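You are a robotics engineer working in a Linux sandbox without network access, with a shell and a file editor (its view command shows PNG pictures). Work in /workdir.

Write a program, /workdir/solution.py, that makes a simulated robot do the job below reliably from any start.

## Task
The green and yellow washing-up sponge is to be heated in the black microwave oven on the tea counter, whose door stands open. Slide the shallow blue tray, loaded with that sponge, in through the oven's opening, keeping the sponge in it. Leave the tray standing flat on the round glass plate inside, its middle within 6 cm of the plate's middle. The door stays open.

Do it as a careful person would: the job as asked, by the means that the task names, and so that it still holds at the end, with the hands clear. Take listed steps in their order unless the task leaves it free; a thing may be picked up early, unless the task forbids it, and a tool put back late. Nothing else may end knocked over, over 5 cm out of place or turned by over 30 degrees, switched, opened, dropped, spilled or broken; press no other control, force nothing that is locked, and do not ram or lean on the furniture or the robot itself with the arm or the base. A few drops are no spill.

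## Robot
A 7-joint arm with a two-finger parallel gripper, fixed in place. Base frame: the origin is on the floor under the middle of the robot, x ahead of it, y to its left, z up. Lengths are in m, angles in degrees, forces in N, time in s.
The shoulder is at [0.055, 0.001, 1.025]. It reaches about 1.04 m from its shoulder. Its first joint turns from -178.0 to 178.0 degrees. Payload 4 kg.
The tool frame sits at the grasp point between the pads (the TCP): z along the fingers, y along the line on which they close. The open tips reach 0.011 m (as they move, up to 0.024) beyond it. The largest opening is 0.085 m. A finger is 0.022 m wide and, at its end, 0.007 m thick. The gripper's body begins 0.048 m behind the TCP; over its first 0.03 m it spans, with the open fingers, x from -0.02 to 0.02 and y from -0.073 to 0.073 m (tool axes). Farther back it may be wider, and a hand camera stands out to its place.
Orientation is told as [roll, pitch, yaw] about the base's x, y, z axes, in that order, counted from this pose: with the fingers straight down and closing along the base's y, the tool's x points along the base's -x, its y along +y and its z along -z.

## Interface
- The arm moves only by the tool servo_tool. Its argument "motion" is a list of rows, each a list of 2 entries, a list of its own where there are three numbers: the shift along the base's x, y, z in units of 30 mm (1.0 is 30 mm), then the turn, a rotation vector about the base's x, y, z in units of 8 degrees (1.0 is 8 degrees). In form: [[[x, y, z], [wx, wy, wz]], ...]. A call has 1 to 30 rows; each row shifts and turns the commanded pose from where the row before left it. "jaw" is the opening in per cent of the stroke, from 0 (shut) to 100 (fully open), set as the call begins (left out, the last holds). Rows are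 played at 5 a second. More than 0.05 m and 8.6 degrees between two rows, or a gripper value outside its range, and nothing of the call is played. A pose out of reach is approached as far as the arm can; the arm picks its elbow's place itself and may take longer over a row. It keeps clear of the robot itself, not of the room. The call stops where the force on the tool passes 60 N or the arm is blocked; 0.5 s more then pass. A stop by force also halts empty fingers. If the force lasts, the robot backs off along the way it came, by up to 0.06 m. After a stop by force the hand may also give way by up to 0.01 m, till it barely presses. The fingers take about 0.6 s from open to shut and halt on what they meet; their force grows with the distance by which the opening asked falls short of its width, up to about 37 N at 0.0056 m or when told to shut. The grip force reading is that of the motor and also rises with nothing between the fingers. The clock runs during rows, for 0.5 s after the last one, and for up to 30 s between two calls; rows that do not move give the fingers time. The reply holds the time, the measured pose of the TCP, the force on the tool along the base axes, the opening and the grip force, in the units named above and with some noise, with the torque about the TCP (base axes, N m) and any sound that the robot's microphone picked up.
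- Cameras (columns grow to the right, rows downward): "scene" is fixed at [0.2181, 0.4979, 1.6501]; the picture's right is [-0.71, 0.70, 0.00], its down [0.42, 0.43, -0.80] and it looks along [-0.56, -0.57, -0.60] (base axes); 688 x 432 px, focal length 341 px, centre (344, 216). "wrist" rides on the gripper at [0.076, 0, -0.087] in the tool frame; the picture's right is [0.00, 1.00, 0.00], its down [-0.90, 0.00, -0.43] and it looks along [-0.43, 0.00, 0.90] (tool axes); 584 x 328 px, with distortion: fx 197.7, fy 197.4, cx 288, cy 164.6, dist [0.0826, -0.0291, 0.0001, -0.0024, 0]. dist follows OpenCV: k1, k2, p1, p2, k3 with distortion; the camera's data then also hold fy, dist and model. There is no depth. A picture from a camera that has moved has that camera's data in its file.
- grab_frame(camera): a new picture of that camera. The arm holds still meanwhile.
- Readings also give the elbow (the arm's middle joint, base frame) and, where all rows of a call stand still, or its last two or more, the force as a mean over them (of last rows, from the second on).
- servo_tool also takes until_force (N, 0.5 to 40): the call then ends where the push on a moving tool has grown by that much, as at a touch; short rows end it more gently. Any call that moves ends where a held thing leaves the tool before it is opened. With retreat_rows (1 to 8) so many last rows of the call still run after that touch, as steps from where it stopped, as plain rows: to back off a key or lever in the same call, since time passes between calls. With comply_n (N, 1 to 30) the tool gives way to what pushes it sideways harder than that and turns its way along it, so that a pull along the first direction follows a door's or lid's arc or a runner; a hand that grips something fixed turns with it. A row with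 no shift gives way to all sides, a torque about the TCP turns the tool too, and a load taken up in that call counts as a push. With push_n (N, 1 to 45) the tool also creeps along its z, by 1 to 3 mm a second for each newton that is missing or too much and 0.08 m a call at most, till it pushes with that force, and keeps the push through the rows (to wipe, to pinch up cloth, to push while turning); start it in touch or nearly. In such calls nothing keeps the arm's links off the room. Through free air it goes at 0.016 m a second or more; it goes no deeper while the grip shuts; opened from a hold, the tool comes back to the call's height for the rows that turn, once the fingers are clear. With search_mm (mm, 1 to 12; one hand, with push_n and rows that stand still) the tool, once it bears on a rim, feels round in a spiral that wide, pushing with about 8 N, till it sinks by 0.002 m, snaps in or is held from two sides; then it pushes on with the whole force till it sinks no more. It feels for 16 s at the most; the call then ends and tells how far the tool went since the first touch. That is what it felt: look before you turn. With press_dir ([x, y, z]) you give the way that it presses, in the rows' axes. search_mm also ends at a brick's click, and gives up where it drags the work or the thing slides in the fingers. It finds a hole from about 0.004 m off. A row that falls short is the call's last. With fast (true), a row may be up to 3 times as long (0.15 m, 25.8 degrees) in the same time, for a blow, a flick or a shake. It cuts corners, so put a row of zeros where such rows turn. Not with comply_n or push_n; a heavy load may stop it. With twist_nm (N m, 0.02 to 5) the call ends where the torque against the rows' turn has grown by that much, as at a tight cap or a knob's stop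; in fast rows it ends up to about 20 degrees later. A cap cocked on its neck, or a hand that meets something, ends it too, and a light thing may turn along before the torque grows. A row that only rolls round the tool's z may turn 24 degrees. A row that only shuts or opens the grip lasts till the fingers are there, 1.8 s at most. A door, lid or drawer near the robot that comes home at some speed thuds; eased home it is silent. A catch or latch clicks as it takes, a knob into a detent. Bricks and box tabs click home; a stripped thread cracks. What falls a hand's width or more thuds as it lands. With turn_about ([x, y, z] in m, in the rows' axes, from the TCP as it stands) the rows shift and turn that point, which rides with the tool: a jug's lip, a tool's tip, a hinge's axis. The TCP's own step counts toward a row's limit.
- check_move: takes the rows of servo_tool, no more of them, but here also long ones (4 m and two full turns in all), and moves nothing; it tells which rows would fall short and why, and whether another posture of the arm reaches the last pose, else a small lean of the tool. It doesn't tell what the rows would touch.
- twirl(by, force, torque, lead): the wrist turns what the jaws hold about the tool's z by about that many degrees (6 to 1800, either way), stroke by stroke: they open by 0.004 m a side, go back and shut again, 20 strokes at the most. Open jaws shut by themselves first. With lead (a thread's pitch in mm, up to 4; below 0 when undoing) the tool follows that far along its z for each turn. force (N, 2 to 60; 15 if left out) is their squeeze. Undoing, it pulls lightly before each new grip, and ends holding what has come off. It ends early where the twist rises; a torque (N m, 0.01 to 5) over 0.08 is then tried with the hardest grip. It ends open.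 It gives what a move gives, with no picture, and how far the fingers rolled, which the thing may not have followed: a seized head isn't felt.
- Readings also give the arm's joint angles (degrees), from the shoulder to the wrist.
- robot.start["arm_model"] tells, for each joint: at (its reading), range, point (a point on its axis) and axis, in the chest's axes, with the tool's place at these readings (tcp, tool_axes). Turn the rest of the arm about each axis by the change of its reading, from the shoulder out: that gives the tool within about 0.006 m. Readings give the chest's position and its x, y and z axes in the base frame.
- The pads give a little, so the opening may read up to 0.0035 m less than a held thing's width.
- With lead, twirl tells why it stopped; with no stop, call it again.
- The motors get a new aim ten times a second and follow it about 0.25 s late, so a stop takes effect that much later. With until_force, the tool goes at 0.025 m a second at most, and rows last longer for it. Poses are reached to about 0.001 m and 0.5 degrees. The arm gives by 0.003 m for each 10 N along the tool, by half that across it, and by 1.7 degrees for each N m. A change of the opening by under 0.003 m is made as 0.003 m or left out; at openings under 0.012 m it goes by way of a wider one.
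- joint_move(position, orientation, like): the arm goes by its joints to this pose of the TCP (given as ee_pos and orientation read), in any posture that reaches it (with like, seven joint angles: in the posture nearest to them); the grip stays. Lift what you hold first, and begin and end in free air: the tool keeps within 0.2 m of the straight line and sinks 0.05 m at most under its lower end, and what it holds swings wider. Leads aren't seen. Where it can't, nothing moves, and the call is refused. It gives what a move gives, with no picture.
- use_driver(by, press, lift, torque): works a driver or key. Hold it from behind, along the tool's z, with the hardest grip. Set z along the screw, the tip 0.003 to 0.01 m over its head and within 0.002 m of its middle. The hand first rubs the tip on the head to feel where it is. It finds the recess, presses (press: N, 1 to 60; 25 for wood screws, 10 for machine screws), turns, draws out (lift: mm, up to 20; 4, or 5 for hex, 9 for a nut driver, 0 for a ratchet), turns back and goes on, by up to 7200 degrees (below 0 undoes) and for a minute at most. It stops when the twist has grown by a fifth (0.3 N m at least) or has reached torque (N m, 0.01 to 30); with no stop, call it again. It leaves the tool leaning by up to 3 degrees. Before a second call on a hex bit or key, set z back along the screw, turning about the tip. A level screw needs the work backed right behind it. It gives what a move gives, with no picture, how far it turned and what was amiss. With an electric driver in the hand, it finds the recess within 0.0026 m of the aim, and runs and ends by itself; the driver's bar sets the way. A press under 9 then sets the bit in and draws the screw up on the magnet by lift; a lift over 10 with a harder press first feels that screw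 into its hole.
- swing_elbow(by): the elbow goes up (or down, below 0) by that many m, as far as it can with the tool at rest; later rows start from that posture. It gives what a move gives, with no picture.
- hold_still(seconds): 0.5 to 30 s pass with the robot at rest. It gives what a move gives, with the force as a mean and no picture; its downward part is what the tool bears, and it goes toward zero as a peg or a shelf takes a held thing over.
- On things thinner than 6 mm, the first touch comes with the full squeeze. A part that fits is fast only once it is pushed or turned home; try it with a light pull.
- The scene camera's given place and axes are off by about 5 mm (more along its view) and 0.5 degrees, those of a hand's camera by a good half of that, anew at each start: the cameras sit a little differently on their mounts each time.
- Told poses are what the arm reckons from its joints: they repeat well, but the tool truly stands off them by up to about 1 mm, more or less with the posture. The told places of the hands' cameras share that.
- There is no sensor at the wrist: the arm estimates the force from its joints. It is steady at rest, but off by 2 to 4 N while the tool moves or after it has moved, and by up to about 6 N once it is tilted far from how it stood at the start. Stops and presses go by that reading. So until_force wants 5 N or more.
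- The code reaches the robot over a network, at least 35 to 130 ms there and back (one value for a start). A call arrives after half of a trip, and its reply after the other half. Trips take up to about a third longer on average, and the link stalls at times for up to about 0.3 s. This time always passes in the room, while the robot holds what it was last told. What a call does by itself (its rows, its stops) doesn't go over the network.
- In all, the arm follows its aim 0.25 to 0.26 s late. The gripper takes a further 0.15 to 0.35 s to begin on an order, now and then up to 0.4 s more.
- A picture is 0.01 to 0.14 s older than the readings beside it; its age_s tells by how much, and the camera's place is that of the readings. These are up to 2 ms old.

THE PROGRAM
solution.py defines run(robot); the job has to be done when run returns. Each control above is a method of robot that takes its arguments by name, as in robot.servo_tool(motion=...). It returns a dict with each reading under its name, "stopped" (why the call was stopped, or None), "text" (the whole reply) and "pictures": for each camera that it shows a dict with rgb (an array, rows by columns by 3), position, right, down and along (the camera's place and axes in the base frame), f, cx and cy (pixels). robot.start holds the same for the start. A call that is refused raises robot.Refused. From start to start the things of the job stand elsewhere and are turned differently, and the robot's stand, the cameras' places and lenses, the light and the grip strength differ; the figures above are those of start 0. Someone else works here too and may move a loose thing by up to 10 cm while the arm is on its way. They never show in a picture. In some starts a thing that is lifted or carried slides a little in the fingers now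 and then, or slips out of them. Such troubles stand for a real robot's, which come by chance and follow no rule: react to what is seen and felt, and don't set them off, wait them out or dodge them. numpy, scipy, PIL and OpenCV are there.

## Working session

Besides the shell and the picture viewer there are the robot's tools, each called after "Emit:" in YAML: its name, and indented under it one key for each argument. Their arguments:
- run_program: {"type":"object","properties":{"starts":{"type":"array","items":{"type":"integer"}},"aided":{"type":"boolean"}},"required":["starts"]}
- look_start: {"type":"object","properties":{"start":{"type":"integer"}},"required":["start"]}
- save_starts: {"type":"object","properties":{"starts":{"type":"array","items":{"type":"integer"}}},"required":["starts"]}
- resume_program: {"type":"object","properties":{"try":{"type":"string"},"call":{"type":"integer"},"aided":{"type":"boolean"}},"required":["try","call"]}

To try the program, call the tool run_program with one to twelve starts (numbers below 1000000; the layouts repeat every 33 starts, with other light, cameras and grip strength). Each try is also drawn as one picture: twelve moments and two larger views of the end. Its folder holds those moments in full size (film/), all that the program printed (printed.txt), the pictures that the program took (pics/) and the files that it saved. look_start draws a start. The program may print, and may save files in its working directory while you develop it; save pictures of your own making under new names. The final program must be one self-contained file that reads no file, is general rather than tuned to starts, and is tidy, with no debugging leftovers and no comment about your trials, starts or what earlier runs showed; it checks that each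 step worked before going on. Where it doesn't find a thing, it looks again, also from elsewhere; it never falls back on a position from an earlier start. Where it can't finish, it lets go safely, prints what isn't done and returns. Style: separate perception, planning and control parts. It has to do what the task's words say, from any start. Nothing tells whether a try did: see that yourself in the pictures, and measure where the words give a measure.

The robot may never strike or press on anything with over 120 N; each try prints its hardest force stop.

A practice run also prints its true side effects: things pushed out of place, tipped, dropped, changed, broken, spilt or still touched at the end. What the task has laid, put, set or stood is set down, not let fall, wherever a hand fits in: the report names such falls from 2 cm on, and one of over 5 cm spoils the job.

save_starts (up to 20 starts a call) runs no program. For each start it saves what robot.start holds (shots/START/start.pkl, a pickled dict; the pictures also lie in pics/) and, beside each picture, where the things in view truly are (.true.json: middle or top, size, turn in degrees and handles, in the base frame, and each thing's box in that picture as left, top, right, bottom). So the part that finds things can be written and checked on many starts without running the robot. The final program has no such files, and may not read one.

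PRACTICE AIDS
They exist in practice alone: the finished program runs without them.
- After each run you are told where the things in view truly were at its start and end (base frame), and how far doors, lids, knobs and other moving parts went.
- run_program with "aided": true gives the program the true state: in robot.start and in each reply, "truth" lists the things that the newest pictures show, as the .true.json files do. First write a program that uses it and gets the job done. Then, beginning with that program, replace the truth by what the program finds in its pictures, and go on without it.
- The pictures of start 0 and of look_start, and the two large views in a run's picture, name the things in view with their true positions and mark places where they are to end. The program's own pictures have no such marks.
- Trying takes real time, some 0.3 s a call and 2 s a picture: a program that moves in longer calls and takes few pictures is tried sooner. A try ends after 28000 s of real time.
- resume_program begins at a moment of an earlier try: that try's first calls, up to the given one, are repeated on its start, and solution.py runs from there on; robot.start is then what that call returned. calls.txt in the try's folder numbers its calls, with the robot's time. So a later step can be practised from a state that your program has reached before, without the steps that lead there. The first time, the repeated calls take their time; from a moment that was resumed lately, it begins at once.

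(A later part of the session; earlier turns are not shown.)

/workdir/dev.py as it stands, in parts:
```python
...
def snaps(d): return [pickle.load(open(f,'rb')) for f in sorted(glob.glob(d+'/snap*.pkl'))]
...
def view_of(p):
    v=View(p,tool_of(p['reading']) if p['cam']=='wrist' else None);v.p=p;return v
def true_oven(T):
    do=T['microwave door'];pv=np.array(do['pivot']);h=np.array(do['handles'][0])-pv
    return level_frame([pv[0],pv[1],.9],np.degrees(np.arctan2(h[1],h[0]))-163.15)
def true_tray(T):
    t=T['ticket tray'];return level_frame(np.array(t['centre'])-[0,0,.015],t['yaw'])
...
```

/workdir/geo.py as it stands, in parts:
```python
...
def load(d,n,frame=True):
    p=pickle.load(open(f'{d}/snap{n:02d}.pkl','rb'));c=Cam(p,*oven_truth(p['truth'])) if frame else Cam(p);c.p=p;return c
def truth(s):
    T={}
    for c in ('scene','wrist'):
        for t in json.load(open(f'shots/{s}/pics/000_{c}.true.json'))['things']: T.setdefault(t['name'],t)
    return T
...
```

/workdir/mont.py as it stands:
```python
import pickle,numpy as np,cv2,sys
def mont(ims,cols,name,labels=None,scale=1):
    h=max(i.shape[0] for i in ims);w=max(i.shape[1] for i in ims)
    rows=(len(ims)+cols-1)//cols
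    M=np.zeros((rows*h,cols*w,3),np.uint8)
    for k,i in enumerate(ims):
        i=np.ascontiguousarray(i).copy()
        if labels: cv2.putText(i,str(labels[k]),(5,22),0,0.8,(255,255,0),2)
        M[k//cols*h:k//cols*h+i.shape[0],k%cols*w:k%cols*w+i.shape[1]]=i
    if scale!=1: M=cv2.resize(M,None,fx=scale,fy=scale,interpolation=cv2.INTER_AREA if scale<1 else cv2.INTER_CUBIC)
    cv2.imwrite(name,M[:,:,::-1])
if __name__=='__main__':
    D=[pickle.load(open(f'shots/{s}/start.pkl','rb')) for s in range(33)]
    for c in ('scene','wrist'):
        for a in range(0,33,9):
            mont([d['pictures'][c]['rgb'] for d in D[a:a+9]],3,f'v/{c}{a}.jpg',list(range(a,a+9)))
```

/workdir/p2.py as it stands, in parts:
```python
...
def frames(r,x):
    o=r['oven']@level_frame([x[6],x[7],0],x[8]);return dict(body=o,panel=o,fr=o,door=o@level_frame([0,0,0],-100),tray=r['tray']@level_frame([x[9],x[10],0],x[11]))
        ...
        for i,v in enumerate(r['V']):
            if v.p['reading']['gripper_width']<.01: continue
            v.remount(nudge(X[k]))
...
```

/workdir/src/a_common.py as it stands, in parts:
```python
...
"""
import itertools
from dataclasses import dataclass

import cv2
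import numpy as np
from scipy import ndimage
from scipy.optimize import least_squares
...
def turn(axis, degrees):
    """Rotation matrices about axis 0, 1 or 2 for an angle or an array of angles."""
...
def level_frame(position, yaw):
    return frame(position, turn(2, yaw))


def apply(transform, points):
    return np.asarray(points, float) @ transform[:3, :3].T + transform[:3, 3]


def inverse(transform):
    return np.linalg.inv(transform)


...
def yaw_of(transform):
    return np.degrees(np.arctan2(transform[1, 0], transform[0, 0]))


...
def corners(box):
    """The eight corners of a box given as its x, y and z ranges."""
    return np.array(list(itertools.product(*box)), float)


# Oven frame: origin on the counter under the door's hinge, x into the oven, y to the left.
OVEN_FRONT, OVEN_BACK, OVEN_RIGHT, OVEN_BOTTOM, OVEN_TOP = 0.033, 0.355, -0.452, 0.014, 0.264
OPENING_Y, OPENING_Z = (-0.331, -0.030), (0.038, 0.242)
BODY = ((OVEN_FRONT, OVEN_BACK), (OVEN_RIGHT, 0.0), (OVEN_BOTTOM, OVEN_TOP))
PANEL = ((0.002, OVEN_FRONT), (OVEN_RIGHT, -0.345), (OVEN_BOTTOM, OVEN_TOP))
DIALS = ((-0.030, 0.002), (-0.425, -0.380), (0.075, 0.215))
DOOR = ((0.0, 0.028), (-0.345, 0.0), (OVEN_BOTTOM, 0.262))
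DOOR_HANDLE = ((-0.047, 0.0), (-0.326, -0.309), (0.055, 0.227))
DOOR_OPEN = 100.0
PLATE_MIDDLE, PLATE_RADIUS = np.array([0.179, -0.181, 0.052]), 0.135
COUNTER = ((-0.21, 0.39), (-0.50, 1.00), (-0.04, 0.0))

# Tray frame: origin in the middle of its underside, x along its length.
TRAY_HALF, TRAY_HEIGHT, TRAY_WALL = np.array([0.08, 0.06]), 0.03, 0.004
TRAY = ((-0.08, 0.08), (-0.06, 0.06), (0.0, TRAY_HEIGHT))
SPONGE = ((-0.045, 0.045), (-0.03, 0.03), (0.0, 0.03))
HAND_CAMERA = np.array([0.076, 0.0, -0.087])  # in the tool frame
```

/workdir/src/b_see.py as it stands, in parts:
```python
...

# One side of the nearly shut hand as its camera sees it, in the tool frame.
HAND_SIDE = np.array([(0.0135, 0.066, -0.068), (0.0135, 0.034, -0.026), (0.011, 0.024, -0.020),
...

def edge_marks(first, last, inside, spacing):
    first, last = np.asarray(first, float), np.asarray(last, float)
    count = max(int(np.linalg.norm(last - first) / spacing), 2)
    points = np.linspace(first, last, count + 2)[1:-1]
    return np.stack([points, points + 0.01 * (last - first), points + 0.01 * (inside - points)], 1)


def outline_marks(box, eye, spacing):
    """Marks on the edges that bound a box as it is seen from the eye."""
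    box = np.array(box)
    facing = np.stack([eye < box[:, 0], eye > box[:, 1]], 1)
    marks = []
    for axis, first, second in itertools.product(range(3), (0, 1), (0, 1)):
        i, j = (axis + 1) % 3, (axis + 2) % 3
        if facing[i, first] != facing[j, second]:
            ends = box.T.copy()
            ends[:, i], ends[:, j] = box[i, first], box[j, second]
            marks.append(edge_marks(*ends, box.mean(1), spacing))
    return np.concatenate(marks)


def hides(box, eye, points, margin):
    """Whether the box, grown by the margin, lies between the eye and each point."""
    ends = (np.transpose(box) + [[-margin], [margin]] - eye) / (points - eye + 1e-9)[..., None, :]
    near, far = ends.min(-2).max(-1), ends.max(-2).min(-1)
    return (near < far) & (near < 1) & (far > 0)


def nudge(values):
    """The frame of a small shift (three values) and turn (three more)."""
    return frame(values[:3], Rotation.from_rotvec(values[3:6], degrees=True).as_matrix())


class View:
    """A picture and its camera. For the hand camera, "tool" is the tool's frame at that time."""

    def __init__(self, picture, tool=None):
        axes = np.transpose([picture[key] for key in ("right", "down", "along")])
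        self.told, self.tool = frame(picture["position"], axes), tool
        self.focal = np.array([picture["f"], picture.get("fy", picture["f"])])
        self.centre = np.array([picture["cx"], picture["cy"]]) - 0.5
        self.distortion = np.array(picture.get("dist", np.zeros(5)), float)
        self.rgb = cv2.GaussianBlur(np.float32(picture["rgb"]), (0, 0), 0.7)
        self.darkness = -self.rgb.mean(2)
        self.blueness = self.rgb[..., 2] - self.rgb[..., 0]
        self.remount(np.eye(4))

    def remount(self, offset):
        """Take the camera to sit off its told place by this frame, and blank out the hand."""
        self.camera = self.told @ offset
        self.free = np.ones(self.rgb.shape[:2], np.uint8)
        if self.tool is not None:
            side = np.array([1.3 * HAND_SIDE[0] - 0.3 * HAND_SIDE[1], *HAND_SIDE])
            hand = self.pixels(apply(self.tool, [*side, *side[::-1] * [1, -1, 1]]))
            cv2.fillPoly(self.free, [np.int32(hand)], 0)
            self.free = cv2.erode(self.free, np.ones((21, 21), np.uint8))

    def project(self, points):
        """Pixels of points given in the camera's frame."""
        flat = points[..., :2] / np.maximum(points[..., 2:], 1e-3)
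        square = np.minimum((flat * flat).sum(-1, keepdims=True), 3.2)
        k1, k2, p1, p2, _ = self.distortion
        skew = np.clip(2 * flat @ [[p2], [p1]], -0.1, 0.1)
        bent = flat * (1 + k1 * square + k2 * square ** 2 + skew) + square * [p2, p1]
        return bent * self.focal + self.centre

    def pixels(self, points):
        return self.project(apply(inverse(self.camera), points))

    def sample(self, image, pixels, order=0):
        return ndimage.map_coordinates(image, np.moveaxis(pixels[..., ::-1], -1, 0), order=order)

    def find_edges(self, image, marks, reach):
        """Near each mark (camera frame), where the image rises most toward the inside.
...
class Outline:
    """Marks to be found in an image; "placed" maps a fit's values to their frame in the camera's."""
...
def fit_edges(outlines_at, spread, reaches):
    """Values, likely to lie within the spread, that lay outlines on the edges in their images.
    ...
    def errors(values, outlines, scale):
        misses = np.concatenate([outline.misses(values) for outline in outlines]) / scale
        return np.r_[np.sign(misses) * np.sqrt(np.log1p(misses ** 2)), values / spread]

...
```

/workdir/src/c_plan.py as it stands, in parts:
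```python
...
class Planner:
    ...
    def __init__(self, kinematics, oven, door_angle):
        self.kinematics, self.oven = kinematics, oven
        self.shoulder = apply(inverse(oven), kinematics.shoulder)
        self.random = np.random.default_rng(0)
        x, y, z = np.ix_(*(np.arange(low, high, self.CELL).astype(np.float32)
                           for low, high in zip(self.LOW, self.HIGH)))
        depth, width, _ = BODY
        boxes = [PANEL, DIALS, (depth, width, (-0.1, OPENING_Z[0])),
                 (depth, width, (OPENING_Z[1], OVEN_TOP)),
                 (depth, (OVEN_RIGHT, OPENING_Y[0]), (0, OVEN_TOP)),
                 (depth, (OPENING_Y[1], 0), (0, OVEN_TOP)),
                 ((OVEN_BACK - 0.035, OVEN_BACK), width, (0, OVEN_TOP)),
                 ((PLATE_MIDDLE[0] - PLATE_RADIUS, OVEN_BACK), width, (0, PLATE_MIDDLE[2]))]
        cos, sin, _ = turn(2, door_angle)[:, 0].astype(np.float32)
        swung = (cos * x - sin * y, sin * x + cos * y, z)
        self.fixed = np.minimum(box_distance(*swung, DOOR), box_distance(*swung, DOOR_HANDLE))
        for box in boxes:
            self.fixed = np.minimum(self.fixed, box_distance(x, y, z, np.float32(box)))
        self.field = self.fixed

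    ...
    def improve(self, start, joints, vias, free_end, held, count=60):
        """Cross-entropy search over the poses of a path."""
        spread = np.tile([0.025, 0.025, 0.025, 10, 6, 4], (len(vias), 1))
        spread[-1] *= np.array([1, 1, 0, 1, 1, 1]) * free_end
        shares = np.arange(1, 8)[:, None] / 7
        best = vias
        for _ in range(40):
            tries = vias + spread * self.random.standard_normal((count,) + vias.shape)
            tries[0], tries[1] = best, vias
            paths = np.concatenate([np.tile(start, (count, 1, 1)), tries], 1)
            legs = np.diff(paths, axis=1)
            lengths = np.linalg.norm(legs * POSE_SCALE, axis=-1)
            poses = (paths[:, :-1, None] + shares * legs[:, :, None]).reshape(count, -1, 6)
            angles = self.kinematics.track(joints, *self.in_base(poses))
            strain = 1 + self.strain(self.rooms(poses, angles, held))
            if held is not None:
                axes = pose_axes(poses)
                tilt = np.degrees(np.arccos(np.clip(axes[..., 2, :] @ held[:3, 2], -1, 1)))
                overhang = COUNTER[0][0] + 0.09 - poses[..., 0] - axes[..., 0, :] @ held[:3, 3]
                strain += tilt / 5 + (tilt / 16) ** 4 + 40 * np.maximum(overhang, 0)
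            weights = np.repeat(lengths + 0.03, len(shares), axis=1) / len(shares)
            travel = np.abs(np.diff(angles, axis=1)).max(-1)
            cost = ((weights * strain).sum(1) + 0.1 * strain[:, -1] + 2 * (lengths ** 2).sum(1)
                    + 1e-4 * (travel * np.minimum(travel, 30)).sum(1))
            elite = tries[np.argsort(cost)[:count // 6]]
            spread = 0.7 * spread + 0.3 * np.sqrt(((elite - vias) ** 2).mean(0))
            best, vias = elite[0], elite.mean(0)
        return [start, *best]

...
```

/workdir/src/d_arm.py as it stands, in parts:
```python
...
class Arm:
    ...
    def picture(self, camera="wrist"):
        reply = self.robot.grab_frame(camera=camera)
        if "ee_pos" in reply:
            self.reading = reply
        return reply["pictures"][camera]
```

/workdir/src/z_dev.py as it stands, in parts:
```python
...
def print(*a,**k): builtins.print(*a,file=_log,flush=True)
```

```bash
cd /workdir && sed -i 's/^    marks = \[\]$/    marks = [np.zeros((0, 3, 3))]/' src/b_see.py && time python p2.py
```

```text
12 14606 0.36329263623781755
8 14486 0.30948779726744685
5 14538 0.28615608690099836
3 14372 0.2518415979081363
2.5 14359 0.2352719532439094
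2 14256 0.22384579748966651
{'F': 0.0304, 'B': 0.3548, 'R': -0.4555, 'L': -0.0001, 'BOT': 0.0138, 'TOP': 0.2684, 'PF': 0.0011, 'PL': -0.3484, 'PB': 0.0148, 'PT': 0.2641, 'D0': 0.0008, 'D1': 0.0279, 'DY0': -0.3423, 'DY1': 0.0005, 'DB': 0.0153, 'DT': 0.2669, 'FT': 0.2578, 'FL': -0.0098, 'TX': 0.0826, 'TY': 0.0599, 'TH': 0.0291, 'TB': 0.0065}
start1 [2.1932 0.4073 0.8946] [-0.27 -0.11  0.08] [-0.     -0.0001 -0.0037 -0.      0.0004  0.2531]
start10 [-0.8506 -0.3335 -3.8469] [-0.33  0.33 -0.1 ] [ 0.0002  0.0002 -0.2715  0.0003 -0.0005 -0.0527]
start12 [-0.3923 -0.9552 -4.5333] [ 0.02 -0.42 -0.18] [-0.0002  0.0001 -0.052   0.0006  0.0002 -0.043 ]
start23 [-2.174  -0.9619 -4.9135] [-0.08 -0.18 -0.27] [-0.0004  0.0002  0.0947 -0.0002  0.0002  0.064 ]
start24 [ 0.6547  5.4571 -1.2022] [-0.34  0.12 -0.11] [ 0.0004  0.0002 -0.1239 -0.0002  0.0001  0.1678]
start27 [-3.0157  3.3823 -1.469 ] [0.14 0.26 0.12] [-0.      0.0001 -0.1248 -0.0004 -0.0002  0.2151]
start29 [-1.2838 -1.2469 -0.7219] [0.04 0.15 0.05] [-0.0003 -0.0004 -0.0002  0.0002  0.0005 -0.3361]
start3 [ 2.1579  1.7617 -0.4272] [-0.26 -0.04 -0.02] [-0.0002 -0.0003  0.0687  0.0005  0.0001  0.3396]
start32 [-1.3589 -2.1752 -0.683 ] [ 0.03  0.2  -0.19] [ 0.0004  0.0002  0.1524 -0.0001  0.0004 -0.0686]
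start5 [3.9998 0.9272 1.6775] [ 0.26  0.08 -0.04] [ 0.0005 -0.0001 -0.0604 -0.0003  0.0001  0.303 ]
start7 [3.6207 1.919  5.2744] [ 0.04 -0.05 -0.28] [-0.0001 -0.0001 -0.0815  0.0003  0.0001 -0.2222]
start8 [1.4027 2.1723 2.3168] [0.04 0.03 0.09] [-0.0001 -0.      0.1283 -0.0001  0.0004  0.0768]
[ 0.0004  0.0009 -0.0006 -0.0572  0.0297 -0.0709 -0.     -0.     -0.0228  0.      0.0001  0.0581] [0.0022 0.0021 0.0028 0.1896 0.199  0.135  0.0003 0.0002 0.1172 0.0003 0.0003 0.2014]
real	1m4.481s
user	1m14.746s
sys	0m0.946s
```

```bash
cd /workdir && cat > p3.py <<'EOF'
from dev import *
Mn=pickle.load(open('mounts.pkl','rb'))
ims=[]
for s,i in ((5,4),(5,5),(24,4),(24,5),(27,5),(10,5),(12,5),(12,13)):
    d=f'runs/007_start{s}';S=snaps(d);p=S[i];v=view_of(p);x=Mn[d];v.remount(nudge(x));t=true_tray(p['truth'])@level_frame([x[9],x[10],0],x[11])
    a=np.arange(-.11,.11,.0005);b=np.arange(.09,-.09,-.0005)
    P=np.stack(np.broadcast_arrays(a[None],b[:,None],.03),-1);uv=np.float32(v.pixels(apply(t,P)))
    im=cv2.remap(np.ascontiguousarray(p['rgb']),uv[...,0],uv[...,1],cv2.INTER_CUBIC)
    for xx in (60,380):
        for yy in (60,300): cv2.drawMarker(im,(xx,yy),(255,0,0),cv2.MARKER_CROSS,30)
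    ims.append(im);print(apply(inverse(t),v.camera[:3,3]))
print(p['truth']['ticket tray'],p['truth']['counter sponge'])
mont(ims,4,'v/a.jpg')
EOF
python p3.py
```

```text
[-0.1042 -0.0205  0.4737]
[-0.131   0.0754  0.2285]
[-0.0852 -0.0145  0.4787]
[-0.0753  0.0566  0.2457]
[0.0091 0.0498 0.2465]
[-0.1165  0.0844  0.2486]
[-0.0843  0.0587  0.249 ]
[-0.2535  0.0579  0.2221]
{'name': 'ticket tray', 'centre': [0.362, -0.687, 0.967], 'size': [0.16, 0.12, 0.03], 'yaw': -88.0, 'tilt': 0, 'foot_top_z': [0.952, 0.982]} {'name': 'counter sponge', 'centre': [0.363, -0.689, 0.972], 'corners': [[0.396, -0.731, 0.985], [0.39, -0.642, 0.959], [0.33, -0.646, 0.973], [0.337, -0.736, 0.985]], 'top_z': 0.987}
```

View /workdir/v/a.jpg

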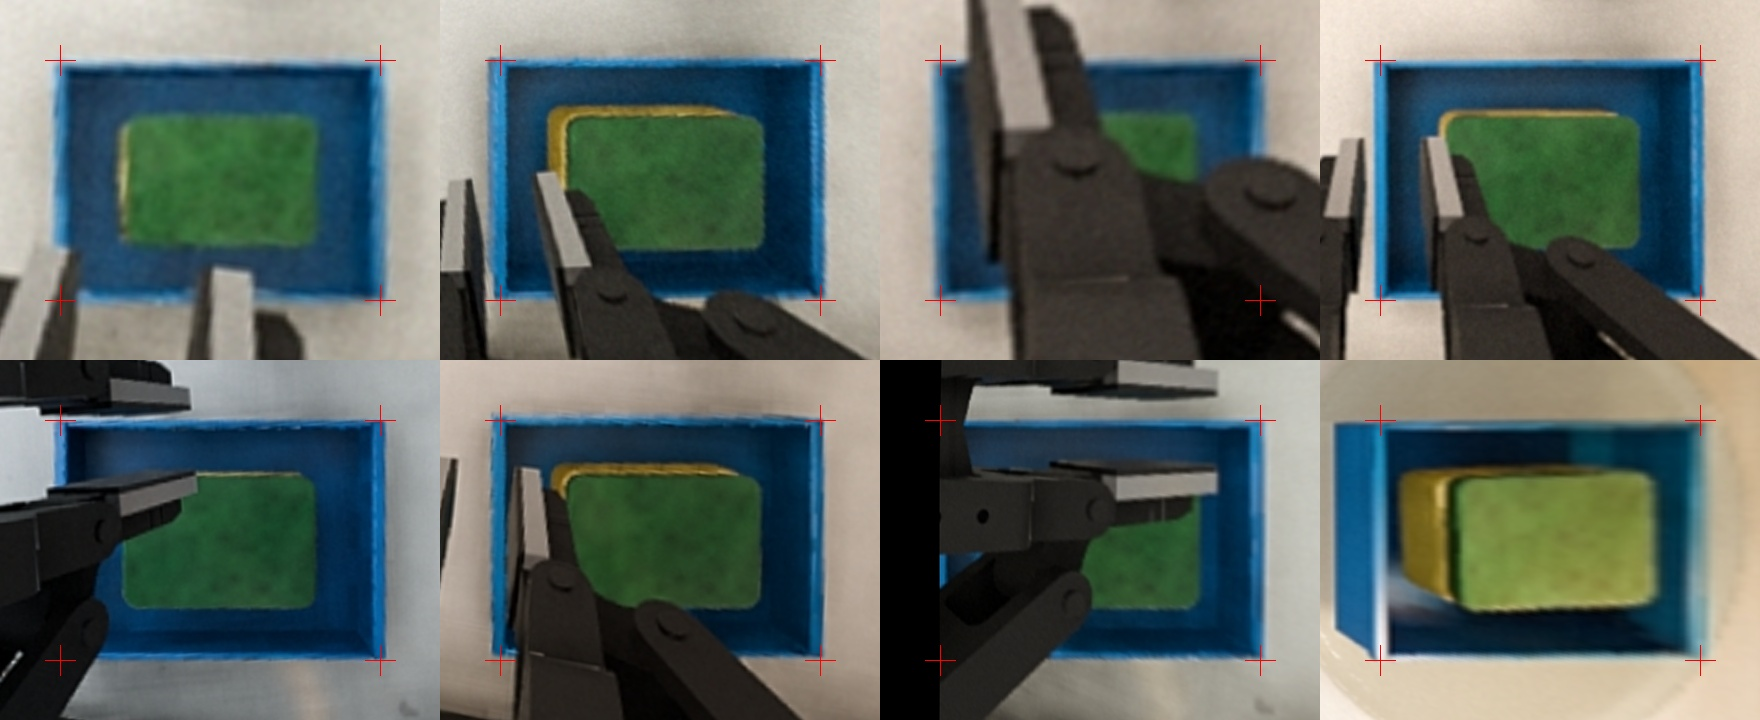

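```bash
cd /workdir && cat > p4.py <<'EOF'
from dev import *
Mn=pickle.load(open('mounts.pkl','rb'))
out=[]
Vs=[]
for d in Mn:
    for p in snaps(d):
        if p['cam']=='wrist' and abs(p['reading']['gripper_width']-.0168)<.0005: v=view_of(p);v.remount(nudge(Mn[d]));Vs.append(v)
for X in (.011,.0185):
    ims=[]
    for v in Vs:
        a=np.arange(-.08,.08,.0002);b=np.arange(.04,-.08,-.0002)
        P=np.stack(np.broadcast_arrays(X,a[None],b[:,None]),-1);uv=np.float32(v.pixels(apply(v.tool,P)))
        ims.append(cv2.remap(np.ascontiguousarray(v.p['rgb']),uv[...,0],uv[...,1],cv2.INTER_CUBIC))
    im=np.uint8(255*(np.mean(ims,0)/255)**.7)
    for k in range(0,800,50): cv2.line(im,(k,0),(k,12),(255,0,0));cv2.putText(im,str(k//5-80),(k+2,24),0,.4,(255,0,0));cv2.putText(im,str(40-k//5),(2,k-2),0,.4,(255,0,0))
    im[::50,::5]=(0,255,255);im[::5,::50]=(0,255,255)
    out.append(im)
mont(out,2,'v/a.jpg')
print(sorted({p['reading']['gripper_width'] for d in Mn for p in snaps(d)}))
EOF
python p4.py
```

```text
[0.0, 0.0035, 0.0036, 0.0037, 0.0147, 0.0148, 0.0149, 0.015, 0.0163, 0.0166, 0.0167, 0.0168, 0.0169, 0.0172, 0.0173]
```

View /workdir/v/a.jpg

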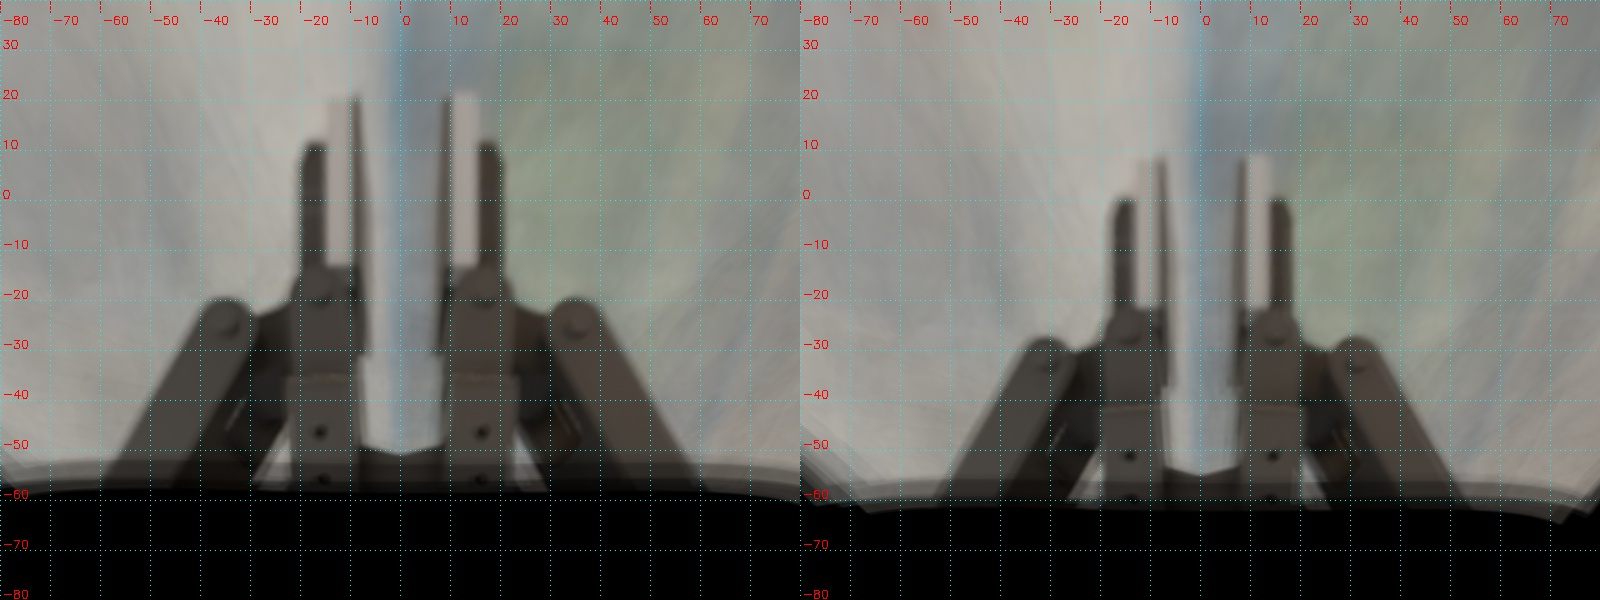

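```bash
cd /workdir && for d in runs/007_*; do echo $d $(grep -o "(\[[^)]*0.915\], [-0-9.]*" $d/log.txt | uniq | head -3); done
python - <<'EOF'
import re
s=open('/workdir/src/a_common.py').read()
a=s.index('# Oven frame: origin')
s=s[:a]+'''# Oven frame: origin on the counter under the door's hinge, x into the oven, y to the left.
COUNTER_HEIGHT, COUNTER_EDGE = 0.90, -0.21
OVEN_FRONT, OVEN_BACK, OVEN_RIGHT, OVEN_BOTTOM, OVEN_TOP = 0.0305, 0.355, -0.4555, 0.014, 0.268
OPENING_Y, OPENING_Z = (-0.331, -0.030), (0.038, 0.244)
LINING_LEFT, LINING_TOP = -0.010, 0.258  # outer edges of the pale band round the opening
BODY = ((OVEN_FRONT, OVEN_BACK), (OVEN_RIGHT, 0.0), (OVEN_BOTTOM, OVEN_TOP))
PANEL = ((0.001, OVEN_FRONT), (OVEN_RIGHT, -0.348), (OVEN_BOTTOM, OVEN_TOP))
DIALS = ((-0.030, 0.001), (-0.425, -0.380), (0.075, 0.215))
DOOR = ((0.0005, 0.028), (-0.343, 0.0), (0.015, 0.267))
DOOR_HANDLE = ((-0.047, 0.0), (-0.326, -0.309), (0.055, 0.227))
DOOR_OPEN = 100.0
PLATE_MIDDLE, PLATE_RADIUS = np.array([0.179, -0.181, 0.052]), 0.135
OVEN_PARTS = [PANEL, DIALS,
              (BODY[0], BODY[1], (-0.1, OPENING_Z[0])),
              (BODY[0], BODY[1], (OPENING_Z[1], OVEN_TOP)),
              (BODY[0], (OVEN_RIGHT, OPENING_Y[0]), (0, OVEN_TOP)),
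              (BODY[0], (OPENING_Y[1], 0), (0, OVEN_TOP)),
              ((OVEN_BACK - 0.035, OVEN_BACK), BODY[1], (0, OVEN_TOP)),
              ((PLATE_MIDDLE[0] - PLATE_RADIUS, OVEN_BACK), BODY[1], (0, PLATE_MIDDLE[2]))]

# Tray frame: origin in the middle of its underside, x along its length.
TRAY_HALF, TRAY_HEIGHT, TRAY_WALL = np.array([0.08, 0.06]), 0.03, 0.004
TRAY = ((-0.08, 0.08), (-0.06, 0.06), (0.0, TRAY_HEIGHT))
TRAY_OUTLINE = ((-0.0825, 0.0825), (-0.06, 0.06), (0.006, 0.029))  # with the lips at its ends
SPONGE_TOP = 0.035
HAND_CAMERA = np.array([0.076, 0.0, -0.087])  # in the tool frame
AJAR = 0.017  # opening of the jaws that straddles a wall of the tray beside the sponge
'''
open('/workdir/src/a_common.py','w').write(s)
s=open('/workdir/src/c_plan.py').read()
a=s.index('        depth, width, _ = BODY');b=s.index('        cos, sin, _ = turn(2, door_angle)')
s=s[:a]+s[b:]
s=s.replace('for box in boxes:','for box in OVEN_PARTS:').replace('COUNTER[0][0]','COUNTER_EDGE')
open('/workdir/src/c_plan.py','w').write(s)

s=open('/workdir/src/b_see.py').read()
a=s.index('# One side of the nearly');b=s.index('def edge_marks')
s=s[:a]+'''# The right half of the hand, with the jaws ajar, as (y, z) in mm on the fingers' upper plane:
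# its rough outline, and its straight edges as their two ends and a point on their dark side.
HAND_OUTLINE = [(68, -72), (39, -19), (23, -18), (21, 11), (15, 22)]
HAND_EDGES = [((56.2, -52), (40.2, -23.5), (30, -45)), ((37.5, -19.7), (32.5, -19.7), (35, -30)),
              ((20.4, -13), (20.4, 8), (10, 0)), ((15, -12), (15, 10), (25, 0)),
              ((15, -13), (10, -13), (12, -25)), ((7.6, -33), (7.3, -48), (20, -40))]


def on_fingers(points, side):
    return np.array([(11, side * y, z) for y, z in points]) / 1000


'''+s[b:]
a=s.index('            side = np.array([1.3');b=s.index('    def project')
s=s[:a]+'''            hand = np.r_[on_fingers(HAND_OUTLINE, 1), on_fingers(HAND_OUTLINE[::-1], -1)]
            cv2.fillPoly(self.free, [np.int32(self.pixels(apply(self.tool, hand)))], 0)
            self.free = cv2.erode(self.free, np.ones((11, 11), np.uint8))

'''+s[b:]
a=s.index('        self.rgb = cv2.Gauss');b=s.index('    def remount')
s=s[:a]+'''        rgb = cv2.GaussianBlur(np.float32(picture["rgb"]), (0, 0), 0.7)
        grey = rgb.mean(2)
        white = np.median(rgb[grey >= np.percentile(grey, 75)], axis=0)
        red, green, blue = np.moveaxis(rgb * (180 / (white + 1)), -1, 0)
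        self.darkness, self.blueness = -(red + green + blue) / 3, blue - red
        self.blue = np.uint8((blue - red > 0.3 * (blue + red + 20)) & (blue > green))
        self.sponge = np.uint8((green - blue > 0.17 * (green + blue + 20)) & (green > 0.7 * red))
        most, least = np.max([red, green, blue], 0), np.min([red, green, blue], 0)
        self.vivid = np.uint8(most - least > 0.22 * (most + least + 40))
        self.remount(mount)

'''+s[b:]
s=s.replace('def __init__(self, picture, tool=None):','def __init__(self, picture, tool=None, mount=np.eye(4)):')
s=s.replace('def remount(self, offset):','def remount(self, mount):').replace('self.told @ offset','self.told @ mount')
s+='''

def door_frame(oven, angle):
    return oven @ level_frame([0, 0, 0], -angle)


def hand_outline(views):
    """The fingers' edges in the mean of these views, placed by a nudge of the camera."""
    marks = np.concatenate([edge_marks(*on_fingers(edge, side), 0.0015)
                            for edge in HAND_EDGES for side in (1, -1)])
    bare = copy.copy(views[0])
    bare.free = np.ones_like(bare.free)
    return Outline(bare, np.mean([view.darkness for view in views], 0), marks,
                   lambda values: inverse(bare.told @ nudge(values)) @ bare.tool)


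def oven_outlines(view, oven, door, camera):
    """The oven's and the door's visible edges; the last three map a fit's values to frames."""
    def visible(marks, part, values):
        for box, solid in ((BODY, oven), (PANEL, oven), (DOOR, door)):
            local = inverse(solid(values))
            marks = marks[~hides(box, apply(local, view.camera[:3, 3]),
                                 apply(local @ part(values), marks[:, 0]), -0.001)]
        return marks
'''
s=s[:s.index('\n\ndef oven_outlines')]
s+='''

def search_oven(views, shoulder, cell=0.008):
    """The oven frame at which the dark top of oven and door stands out best, and how well."""
    ring = np.array([(OVEN_FRONT, PANEL[1][1], 0), (OVEN_FRONT, 0, 0), (OVEN_BACK, 0, 0),
                     (OVEN_BACK, OVEN_RIGHT, 0), (0, OVEN_RIGHT, 0)])
    door = apply(door_frame(np.eye(4), DOOR_OPEN), corners(DOOR)[[0, 2, 6, 4]])
    dark, light = [], []
    for first, last in [*zip(ring, ring[1:]), door[:2], door[2:]]:
        outward = turn(2, 90) @ (last - first) / np.linalg.norm(last - first)
        points = edge_marks(first, last, first, 0.03)[:, 0]
        dark.extend(points - 0.012 * outward)
        light.extend(points + 0.014 * outward)
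    span = np.arange(-1.3, 1.3, cell)
    plane = np.stack(np.broadcast_arrays(span[:, None] + shoulder[0], span + shoulder[1],
                                         COUNTER_HEIGHT + OVEN_TOP), -1)
    maps = []
    for view in views:
        pixels = view.pixels(plane)
        shade = np.log(15 - view.sample(view.darkness, pixels, 1))
        maps.append(cv2.blur(np.where(view.sample(view.free, pixels), shade, 0), (1, 1)))
    middle = 1.3 / cell
    low, size = np.array([0.30, -0.15]), np.int32(np.array([0.55, 0.85]) / cell)
    starts = np.int32(np.round((np.array([dark, light])[..., :2] + low) / cell + middle))
    best = -np.inf, None
    for yaw in np.arange(-180, 180, 2.0):
        score = np.zeros(size, np.float32)
        for image in maps:
            image = cv2.warpAffine(np.where(image > 0, image, np.nan),
                                   cv2.getRotationMatrix2D((middle, middle), -yaw, 1), image.shape)
            windows = np.lib.stride_tricks.sliding_window_view(image, size)
            step = np.subtract(*windows[starts[..., 0], starts[..., 1]][::-1])
            score += np.nansum(np.clip(step, -0.2, 0.7) - 0.15, 0)
        if score.max() > best[0]:
            place = low + cell * np.array(np.unravel_index(score.argmax(), size))
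            origin = np.r_[shoulder[:2], 0] + turn(2, yaw) @ [*place, COUNTER_HEIGHT]
            best = score.max(), level_frame(origin, yaw)
    return best[1], best[0] / len(dark)
'''
open('/workdir/src/b_see.py','w').write(s)
s=open('/workdir/src/a_common.py').read().replace('import itertools','import copy\nimport itertools');open('/workdir/src/a_common.py','w').write(s)
EOF
cat > p5.py <<'EOF'
from dev import *
Mn=pickle.load(open('mounts.pkl','rb'))
sh=np.array([.06,0,1.025])
for d in Mn:
    S=snaps(d);V=[view_of(p) for p in S[:4]];T={}
    for p in S[:7]: T.update(p['truth'])
    o=true_oven(T);out=[]
    for vs in ([V[0]],[V[1]],V[:2]):
        t=time.time();f,sc=search_oven(vs,sh);e=inverse(o)@f;out.append('%.2f (%4.0f %4.0f %5.1f)'%(sc,*e[:2,3]*1000,yaw_of(e)))
    t=time.time()-t
    H=hand_outline([V[0],V[2],V[3]]);x,h,n=fit_edges(lambda x:[H],np.array([.003]*3+[.15]*3),(16,10,6,3,2))
    print(d[9:],*out,'%.1fs'%t,((x-Mn[d][:6])*[1000,1000,1000,1,1,1]).round(1),h,n)
EOF
python p5.py
```

```text
runs/007_start1 ([0.512, -0.18, 0.915], -50.0
runs/007_start10 ([0.567, 0.561, 0.915], 0.0 ([0.49, 0.238, 0.915], 0.0 ([0.49, 0.237, 0.915], 0.0
runs/007_start12 ([0.657, -0.458, 0.915], -88.0 ([0.657, -0.459, 0.915], -88.0
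runs/007_start23 ([0.422, -0.566, 0.915], -94.0 ([0.421, -0.566, 0.915], -94.0
runs/007_start24 ([0.015, 0.706, 0.915], 44.0 ([0.016, 0.706, 0.915], 44.0 ([0.318, 0.374, 0.915], 85.0
runs/007_start27 ([0.123, 0.619, 0.915], 51.0 ([0.121, 0.619, 0.915], 51.0 ([0.121, 0.62, 0.915], 51.0
runs/007_start29 ([0.55, -0.479, 0.915], -94.0 ([0.551, -0.479, 0.915], -94.0 ([0.262, -0.441, 0.915], -94.0
runs/007_start3 ([0.28, -0.555, 0.915], -89.0
runs/007_start32 ([0.51, -0.523, 0.915], -92.0 ([0.509, -0.523, 0.915], -92.0
runs/007_start5 ([0.068, 0.75, 0.915], 38.0 ([0.069, 0.75, 0.915], 38.0 ([0.206, 0.524, 0.915], 49.0
runs/007_start7 ([0.225, 0.547, 0.915], 52.0 ([0.467, 0.284, 0.915], 62.0 ([0.466, 0.284, 0.915], 62.0
runs/007_start8 ([0.313, -0.525, 0.915], -94.0 ([0.312, -0.525, 0.915], -94.0 ([0.318, -0.525, 0.915], -94.0Traceback (most recent call last):
  File "/workdir/p5.py", line 5, in <module>
    S=snaps(d);V=[view_of(p) for p in S[:4]];T={}
                  ~~~~~~~^^^
  File "/workdir/dev.py", line 8, in view_of
    v=View(p,tool_of(p['reading']) if p['cam']=='wrist' else None);v.p=p;return v
  File "<string>", line 169, in __init__
  File "<string>", line 174, in remount
AttributeError: 'View' object has no attribute 'rgb'
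```

```bash
cd /workdir && sed -i 's/np.ones(self.rgb.shape\[:2\], np.uint8)/np.ones_like(self.blue)/' src/b_see.py && python p5.py
```

```text
start1 0.20 (   7    4  -0.4) 0.27 (   3   -8  -2.4) 0.46 (  -1   -4  -0.4) 0.6s [-0.9  1.1  0.6  0.6  0.5 -0.2] 128 128
start10 0.27 (  -0   11   0.1) 0.40 (  -8   -5   0.1) 0.65 (   0   -5   0.1) 0.5s [ 1.2  1.6  0.9  0.6 -0.2 -0. ] 128 128
start12 0.25 (   3    5  -2.0) 0.39 (  -5   15   0.0) 0.60 (   3    7   0.0) 0.8s [-0.1  1.2  2.4  0.2  0.1  0. ] 128 128
start23 0.30 (   9    7  -2.1) 0.31 ( -33   12  -0.1) 0.45 (  -9    4  -0.1) 0.6s [ 0.3  1.7  1.1  0.3 -0.2  0.2] 123 128
start24 0.33 (  19   -2  -0.5) 0.23 (   9    3  -2.5) 0.53 (  11    6  -0.5) 0.6s [-0.4  1.3  0.   0.6 -0.1  0.1] 128 128
start27 0.34 (   4   -3  -1.4) 0.34 ( -12   34   0.6) 0.46 (  -3   14  -1.4) 0.7s [ 2.2  0.2  1.6  0.1 -0.5  0. ] 115 128
start29 0.31 (   3    4   0.4) 0.36 ( -29    4   0.4) 0.53 (   3   -4   0.4) 0.7s [ 0.2  0.4  1.8  0.1 -0.3  0.2] 125 127
start3 0.36 (   9   -1  -1.4) 0.22 ( -18   12   0.6) 0.43 (  -2    4   0.6) 0.7s [-0.8  0.9  0.3  0.6  0.3 -0.2] 126 128
start32 0.32 (   6    5  -1.7) 0.49 ( -46   16   0.3) 0.53 ( -41   14  -1.7) 0.6s [-0.5  2.4  0.3  0.4 -0.6  0.4] 126 128
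start5 0.28 (   6   24  -2.5) 0.28 (   5    1  -0.5) 0.54 (  -3    3   1.5) 0.6s [-2.2  0.8  0.4  0.2  0.4 -0.2] 124 128
start7 0.31 (  -1    5   0.2) 0.24 (  19    1  -1.8) 0.54 (  19    1  -1.8) 0.6s [-0.7  0.3  0.7  0.3  0.4 -0.2] 115 126
start8 0.14 (  19   49  -7.9) 0.26 ( -36  -11   0.1) 0.27 (   4   -3   0.1) 0.5s [-0.6  0.7  1.3  0.2  0.  -0.2] 128 128
```

```bash
cd /workdir && cat > p6.py <<'EOF'
from dev import *
Mn=pickle.load(open('mounts.pkl','rb'))
E=HAND_EDGES
pts=[[] for e in E]
for d in Mn:
    V=[view_of(p) for p in snaps(d)[:6] if p['cam']=='wrist'];v=V[0];v.remount(nudge(Mn[d]));v.free[:]=1
    im=np.mean([w.darkness for w in V],0);M=inverse(v.camera)@v.tool;C=inverse(M)
    for k,e in enumerate(E):
        for side in(1,-1):
            px,n,iv,f=v.find_edges(im,apply(M,edge_marks(*on_fingers(e,side),.0015)),4)
            K=np.array([[v.focal[0],0,v.centre[0]],[0,v.focal[1],v.centre[1]],[0,0,1]])
            if not f.any(): continue
            r=np.c_[cv2.undistortPoints(px[f][:,None],K,v.distortion)[:,0],np.ones(f.sum())]@C[:3,:3].T
            pts[k].append((C[:3,3],r,side))
for e,P in zip(E,pts):
    a,b=np.array(e[0],float),np.array(e[1],float);t=(b-a)/np.linalg.norm(b-a);n=np.array([-t[1],t[0]]);o=[]
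    for X in (0,.006,.011,.016,.02):
        Q=np.concatenate([(c+r*((X-c[0])/r[:,:1]))[:,1:]*[s,1] for c,r,s in P])*1000
        u=(Q-a)@t;w=(Q-a)@n;p=np.polyfit(u,w,1);o.append(round(np.std(w-np.polyval(p,u))/(.076-X)*.065,2))
        if X==.011: A=a+n*p[1];B=b+n*np.polyval(p,np.linalg.norm(b-a))
    print(e,A.round(2),B.round(2),np.array(o))
EOF
python p6.py
```

```text
((56.2, -52), (40.2, -23.5), (30, -45)) [ 56.85 -51.64] [ 40.55 -23.3 ] [0.62 0.62 0.69 0.84 1.01]
((37.5, -19.7), (32.5, -19.7), (35, -30)) [ 37.5  -19.16] [ 32.5  -19.95] [0.65 0.62 0.65 0.73 0.84]
((20.4, -13), (20.4, 8), (10, 0)) [ 20.53 -13.  ] [20.61  8.  ] [0.71 0.74 0.8  0.91 1.04]
((15, -12), (15, 10), (25, 0)) [ 15.09 -12.  ] [15.25 10.  ] [0.76 0.76 0.8  0.88 0.98]
((15, -13), (10, -13), (12, -25)) [ 15.   -13.05] [ 10.   -12.98] [0.66 0.67 0.73 0.85 0.99]
((7.6, -33), (7.3, -48), (20, -40)) [  7.98 -33.01] [  7.16 -48.  ] [0.57 0.63 0.71 0.82 0.93]
```

```bash
cd /workdir && python - <<'EOF'
s=open('src/b_see.py').read()
a=s.index('HAND_EDGES = ');b=s.index('def on_fingers')
s=s[:a]+'''HAND_EDGES = [((56.9, -51.6), (40.6, -23.3), (30, -45)), ((37.5, -19.2), (32.5, -20), (35, -30)),
              ((20.5, -13), (20.6, 8), (10, 0)), ((15.1, -12), (15.2, 10), (25, 0)),
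              ((15, -13), (10, -13), (12, -25)), ((8, -33), (7.2, -48), (20, -40))]
MOUNT_SPREAD = [0.003, 0.003, 0.003, 0.25, 0.25, 0.25]  # of the hand camera about its told place


'''+s[b:]
s=s.replace("return np.r_[np.sign(misses) * np.sqrt(np.log1p(misses ** 2)), values / spread]","return np.r_[np.sign(misses) * np.sqrt(np.log1p(misses ** 2)), 2 * values / spread]")
s=s.replace("        maps.append(cv2.blur(np.where(view.sample(view.free, pixels), shade, 0), (1, 1)))","        maps.append(np.where(view.sample(view.free, pixels), shade, np.nan))")
s=s.replace('''            image = cv2.warpAffine(np.where(image > 0, image, np.nan),
                                   cv2.getRotationMatrix2D((middle, middle), -yaw, 1), image.shape)
            windows = np.lib.stride_tricks.sliding_window_view(image, size)
            step = np.subtract(*windows[starts[..., 0], starts[..., 1]][::-1])
            score += np.nansum(np.clip(step, -0.2, 0.7) - 0.15, 0)
''','''            turned = cv2.warpAffine(image, cv2.getRotationMatrix2D((middle, middle), -yaw, 1),
                                    image.shape)
            inside, outside = sliding_window_view(turned, size)[starts[..., 0], starts[..., 1]]
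            score += np.nansum(np.clip(outside - inside, -0.2, 0.7) - 0.15, 0)
''')
s+='''

def oven_marks(eye, door_angle):
    """Marks on those edges of the oven (its frame) and the door (its own) that the eye sees."""
    door = door_frame(np.eye(4), door_angle)
    body, panel = outline_marks(BODY, eye, 0.012), outline_marks(PANEL, eye, 0.012)
    corner = np.array([OVEN_FRONT, LINING_LEFT, LINING_TOP])
    own = np.concatenate([
        body[(body[:, 0, 0] > OVEN_FRONT) | (body[:, 0, 2] > OVEN_BOTTOM)],
        panel[panel[:, 0, 2] < OVEN_TOP],
        edge_marks(corner, corner - [0, 0.32, 0], corner + [0, 0, 0.1], 0.012),
        edge_marks(corner, corner - [0, 0, 0.22], corner + [0, 0.1, 0], 0.012)])
    doors = outline_marks(DOOR, apply(inverse(door), eye), 0.012)

    def seen(points):
        return ~(hides(BODY, eye, points, -0.001) | hides(PANEL, eye, points, -0.001)
                 | hides(DOOR, apply(inverse(door), eye), apply(inverse(door), points), -0.001))

    return own[seen(own[:, 0])], doors[seen(apply(door, doors[:, 0]))]


def fit_oven(views, guess):
    """The oven's frame, its door's angle, the hand camera's mount and the share of edges found."""
    def unpack(values):
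        return guess @ level_frame(values[6:9], values[9]), DOOR_OPEN + values[10], nudge(values)

    def placed(view, on_door, values):
        oven, angle, mount = unpack(values)
        return inverse(view.told @ mount) @ (door_frame(oven, angle) if on_door else oven)

    def outlines_at(values):
        outlines = [hand]
        for view in views:
            eye = inverse(placed(view, False, values))[:3, 3]
            outlines += [Outline(view, view.darkness, marks, partial(placed, view, on_door))
                         for on_door, marks in enumerate(oven_marks(eye, unpack(values)[1]))]
        return outlines

    hand = hand_outline(views)
    spread = np.r_[MOUNT_SPREAD, 0.05, 0.05, 0.01, 5, 3]
    values, hits, count = fit_edges(outlines_at, spread, (20, 14, 10, 6, 4, 2.5))
    return *unpack(values), (hits - hand.count) / max(count - hand.count, 60)
'''
open('src/b_see.py','w').write(s)
s=open('src/a_common.py').read().replace('from dataclasses import dataclass','from dataclasses import dataclass\nfrom functools import partial').replace('from scipy import ndimage','from numpy.lib.stride_tricks import sliding_window_view\nfrom scipy import ndimage');open('src/a_common.py','w').write(s)
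EOF
cat > p5.py <<'EOF'
from dev import *
Mn=pickle.load(open('mounts.pkl','rb'))
sh=np.array([.06,0,1.025]);F={}
for d in Mn:
    S=snaps(d);V=[view_of(p) for p in S[:4]];T={}
    for p in S[:7]: T.update(p['truth'])
    o=true_oven(T);out=[]
    f,sc=search_oven(V[:1],sh)
    for vs in ([V[0]],[V[0],V[2],V[3]]):
        t=time.time();f,a,m,sh_=fit_oven(vs,f);e=inverse(o)@f;out.append('%.2f (%4.1f %4.1f %4.1f; %5.2f %5.1f) %s'%(sh_,*e[:3,3]*1000,yaw_of(e),a,((m[:3,3]-Mn[d][:3])*1000).round(1)))
    print(d[9:],*out,'%.1fs'%(time.time()-t));F[d]=f,a,m
pickle.dump(F,open('fits.pkl','wb'))
if len(sys.argv)>1:
  from geo import truth
  for s in range(33):
    D=pickle.load(open(f'shots/{s}/start.pkl','rb'));T=truth(s)
    if 'microwave door' not in T: continue
    f,sc=search_oven([View(D['pictures']['scene'])],sh);e=inverse(true_oven(T))@f;print('%d: %.2f (%.0f %.0f %.0f)'%(s,sc,*e[:2,3]*1000,yaw_of(e)),end='; ')
EOF
python p5.py 1
```

```text
start1 0.99 (-0.9 -2.6 -0.1; -0.08 100.0) [-0.7  0.2 -0.2] 0.92 (-0.1 -0.1 -0.4;  0.01 100.1) [ 0.1 -0.2  0.1] 0.3s
start10 0.87 ( 0.1  1.3 -0.1; -0.23  99.6) [1.1 0.5 0.2] 0.86 (-0.4  0.2 -0.4; -0.21 100.0) [1.  0.3 0.2] 0.3s
start12 0.89 (-1.5 -1.2  0.3;  0.15 100.2) [-0.2  0.3  1.9] 0.86 (-0.9 -0.9 -1.2; -0.07 100.2) [0.  0.4 1.3] 0.3s
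start23 0.84 ( 0.6  1.6 -0.5; -0.13  99.9) [0.  0.9 0.5] 0.86 (-1.0  0.3 -0.6; -0.00 100.0) [-0.2  0.6  0.1] 0.3s
start24 0.83 ( 0.6  0.9  1.7; -0.15  97.8) [-0.5  0.3 -0.4] 0.89 ( 0.4 -0.2  0.4; -0.16 100.1) [-0.8  0.  -0.8] 0.3s
start27 0.89 ( 0.6  1.7 -0.8; -0.17  98.8) [ 2.  -0.3  1.1] 0.86 ( 0.6  0.2 -1.3; -0.13  99.9) [ 1.7 -0.4  0.6] 0.3s
start29 0.74 (-0.1  1.1 -0.6; -0.09  99.0) [-0.1 -0.1  1.2] 0.80 (-0.6 -0.2 -1.0; -0.02 100.1) [-0.4 -0.4  0.6] 0.3s
start3 0.93 (-0.3 -2.0 -0.2;  0.14  99.2) [-0.7 -0.3 -0.4] 0.97 ( 0.1 -0.2  0.0;  0.08  99.9) [-0.4 -0.4 -0.4] 0.3s
start32 0.84 (-0.6  3.1 -0.9;  0.03  99.6) [-1.1  1.6 -0.6] 0.87 (-0.7  1.0  0.0;  0.07 100.2) [-1.7  1.5 -0.7] 0.3s
start5 0.73 (-0.7 -2.9 -0.1;  0.12  99.4) [-2.   0.  -0.1] 0.86 (-0.4 -0.0  0.0;  0.00 100.3) [-1.5  0.  -0.2] 0.3s
start7 0.66 (-0.2 -1.6  1.2; -0.04 100.0) [-0.2 -0.4 -0.3] 0.87 (-0.0 -0.2 -0.1; -0.10  99.8) [ 0.1 -0.6 -0.1] 0.3s
start8 0.35 (22.1 32.2 -5.0; -5.67 101.0) [-0.6  0.   0.4] 0.92 (-0.4  0.3 -0.5;  0.16 100.1) [-0.4 -0.1  0.3] 0.4s
0: 0.28 (-59 14 2); 1: 0.27 (-1 -12 -0); 2: 0.12 (-28 -17 -6); 3: 0.20 (-26 20 1); 4: 0.19 (-31 45 -2); 5: 0.28 (-3 3 1); 6: 0.23 (-39 -34 6); 7: 0.25 (19 1 -2); 8: 0.20 (-90 85 12); 9: 0.19 (-31 23 3); 10: 0.41 (-8 -5 0); 11: 0.16 (-19 -1 -1); 12: 0.27 (-5 10 2); 13: 0.25 (12 -11 -1); 14: 0.18 (-704 565 99); 15: 0.34 (-13 -5 -1); 16: 0.19 (-292 28 1); 17: 0.18 (-586 622 96); 18: 0.17 (-607 610 97); 19: 0.22 (29 -2 -2); 20: 0.19 (5 1 -1); 21: 0.29 (1 11 1); 22: 0.18 (-21 10 0); 23: 0.26 (-41 12 -0); 24: 0.23 (9 3 -2); 25: 0.20 (-645 523 96); 26: 0.17 (32 -17 -2); 27: 0.35 (-12 34 1); 28: 0.19 (-152 -335 -18); 29: 0.29 (-29 -4 0); 30: 0.18 (-166 9 9); 31: 0.30 (-11 -2 0); 32: 0.37 (-46 16 0); 
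```

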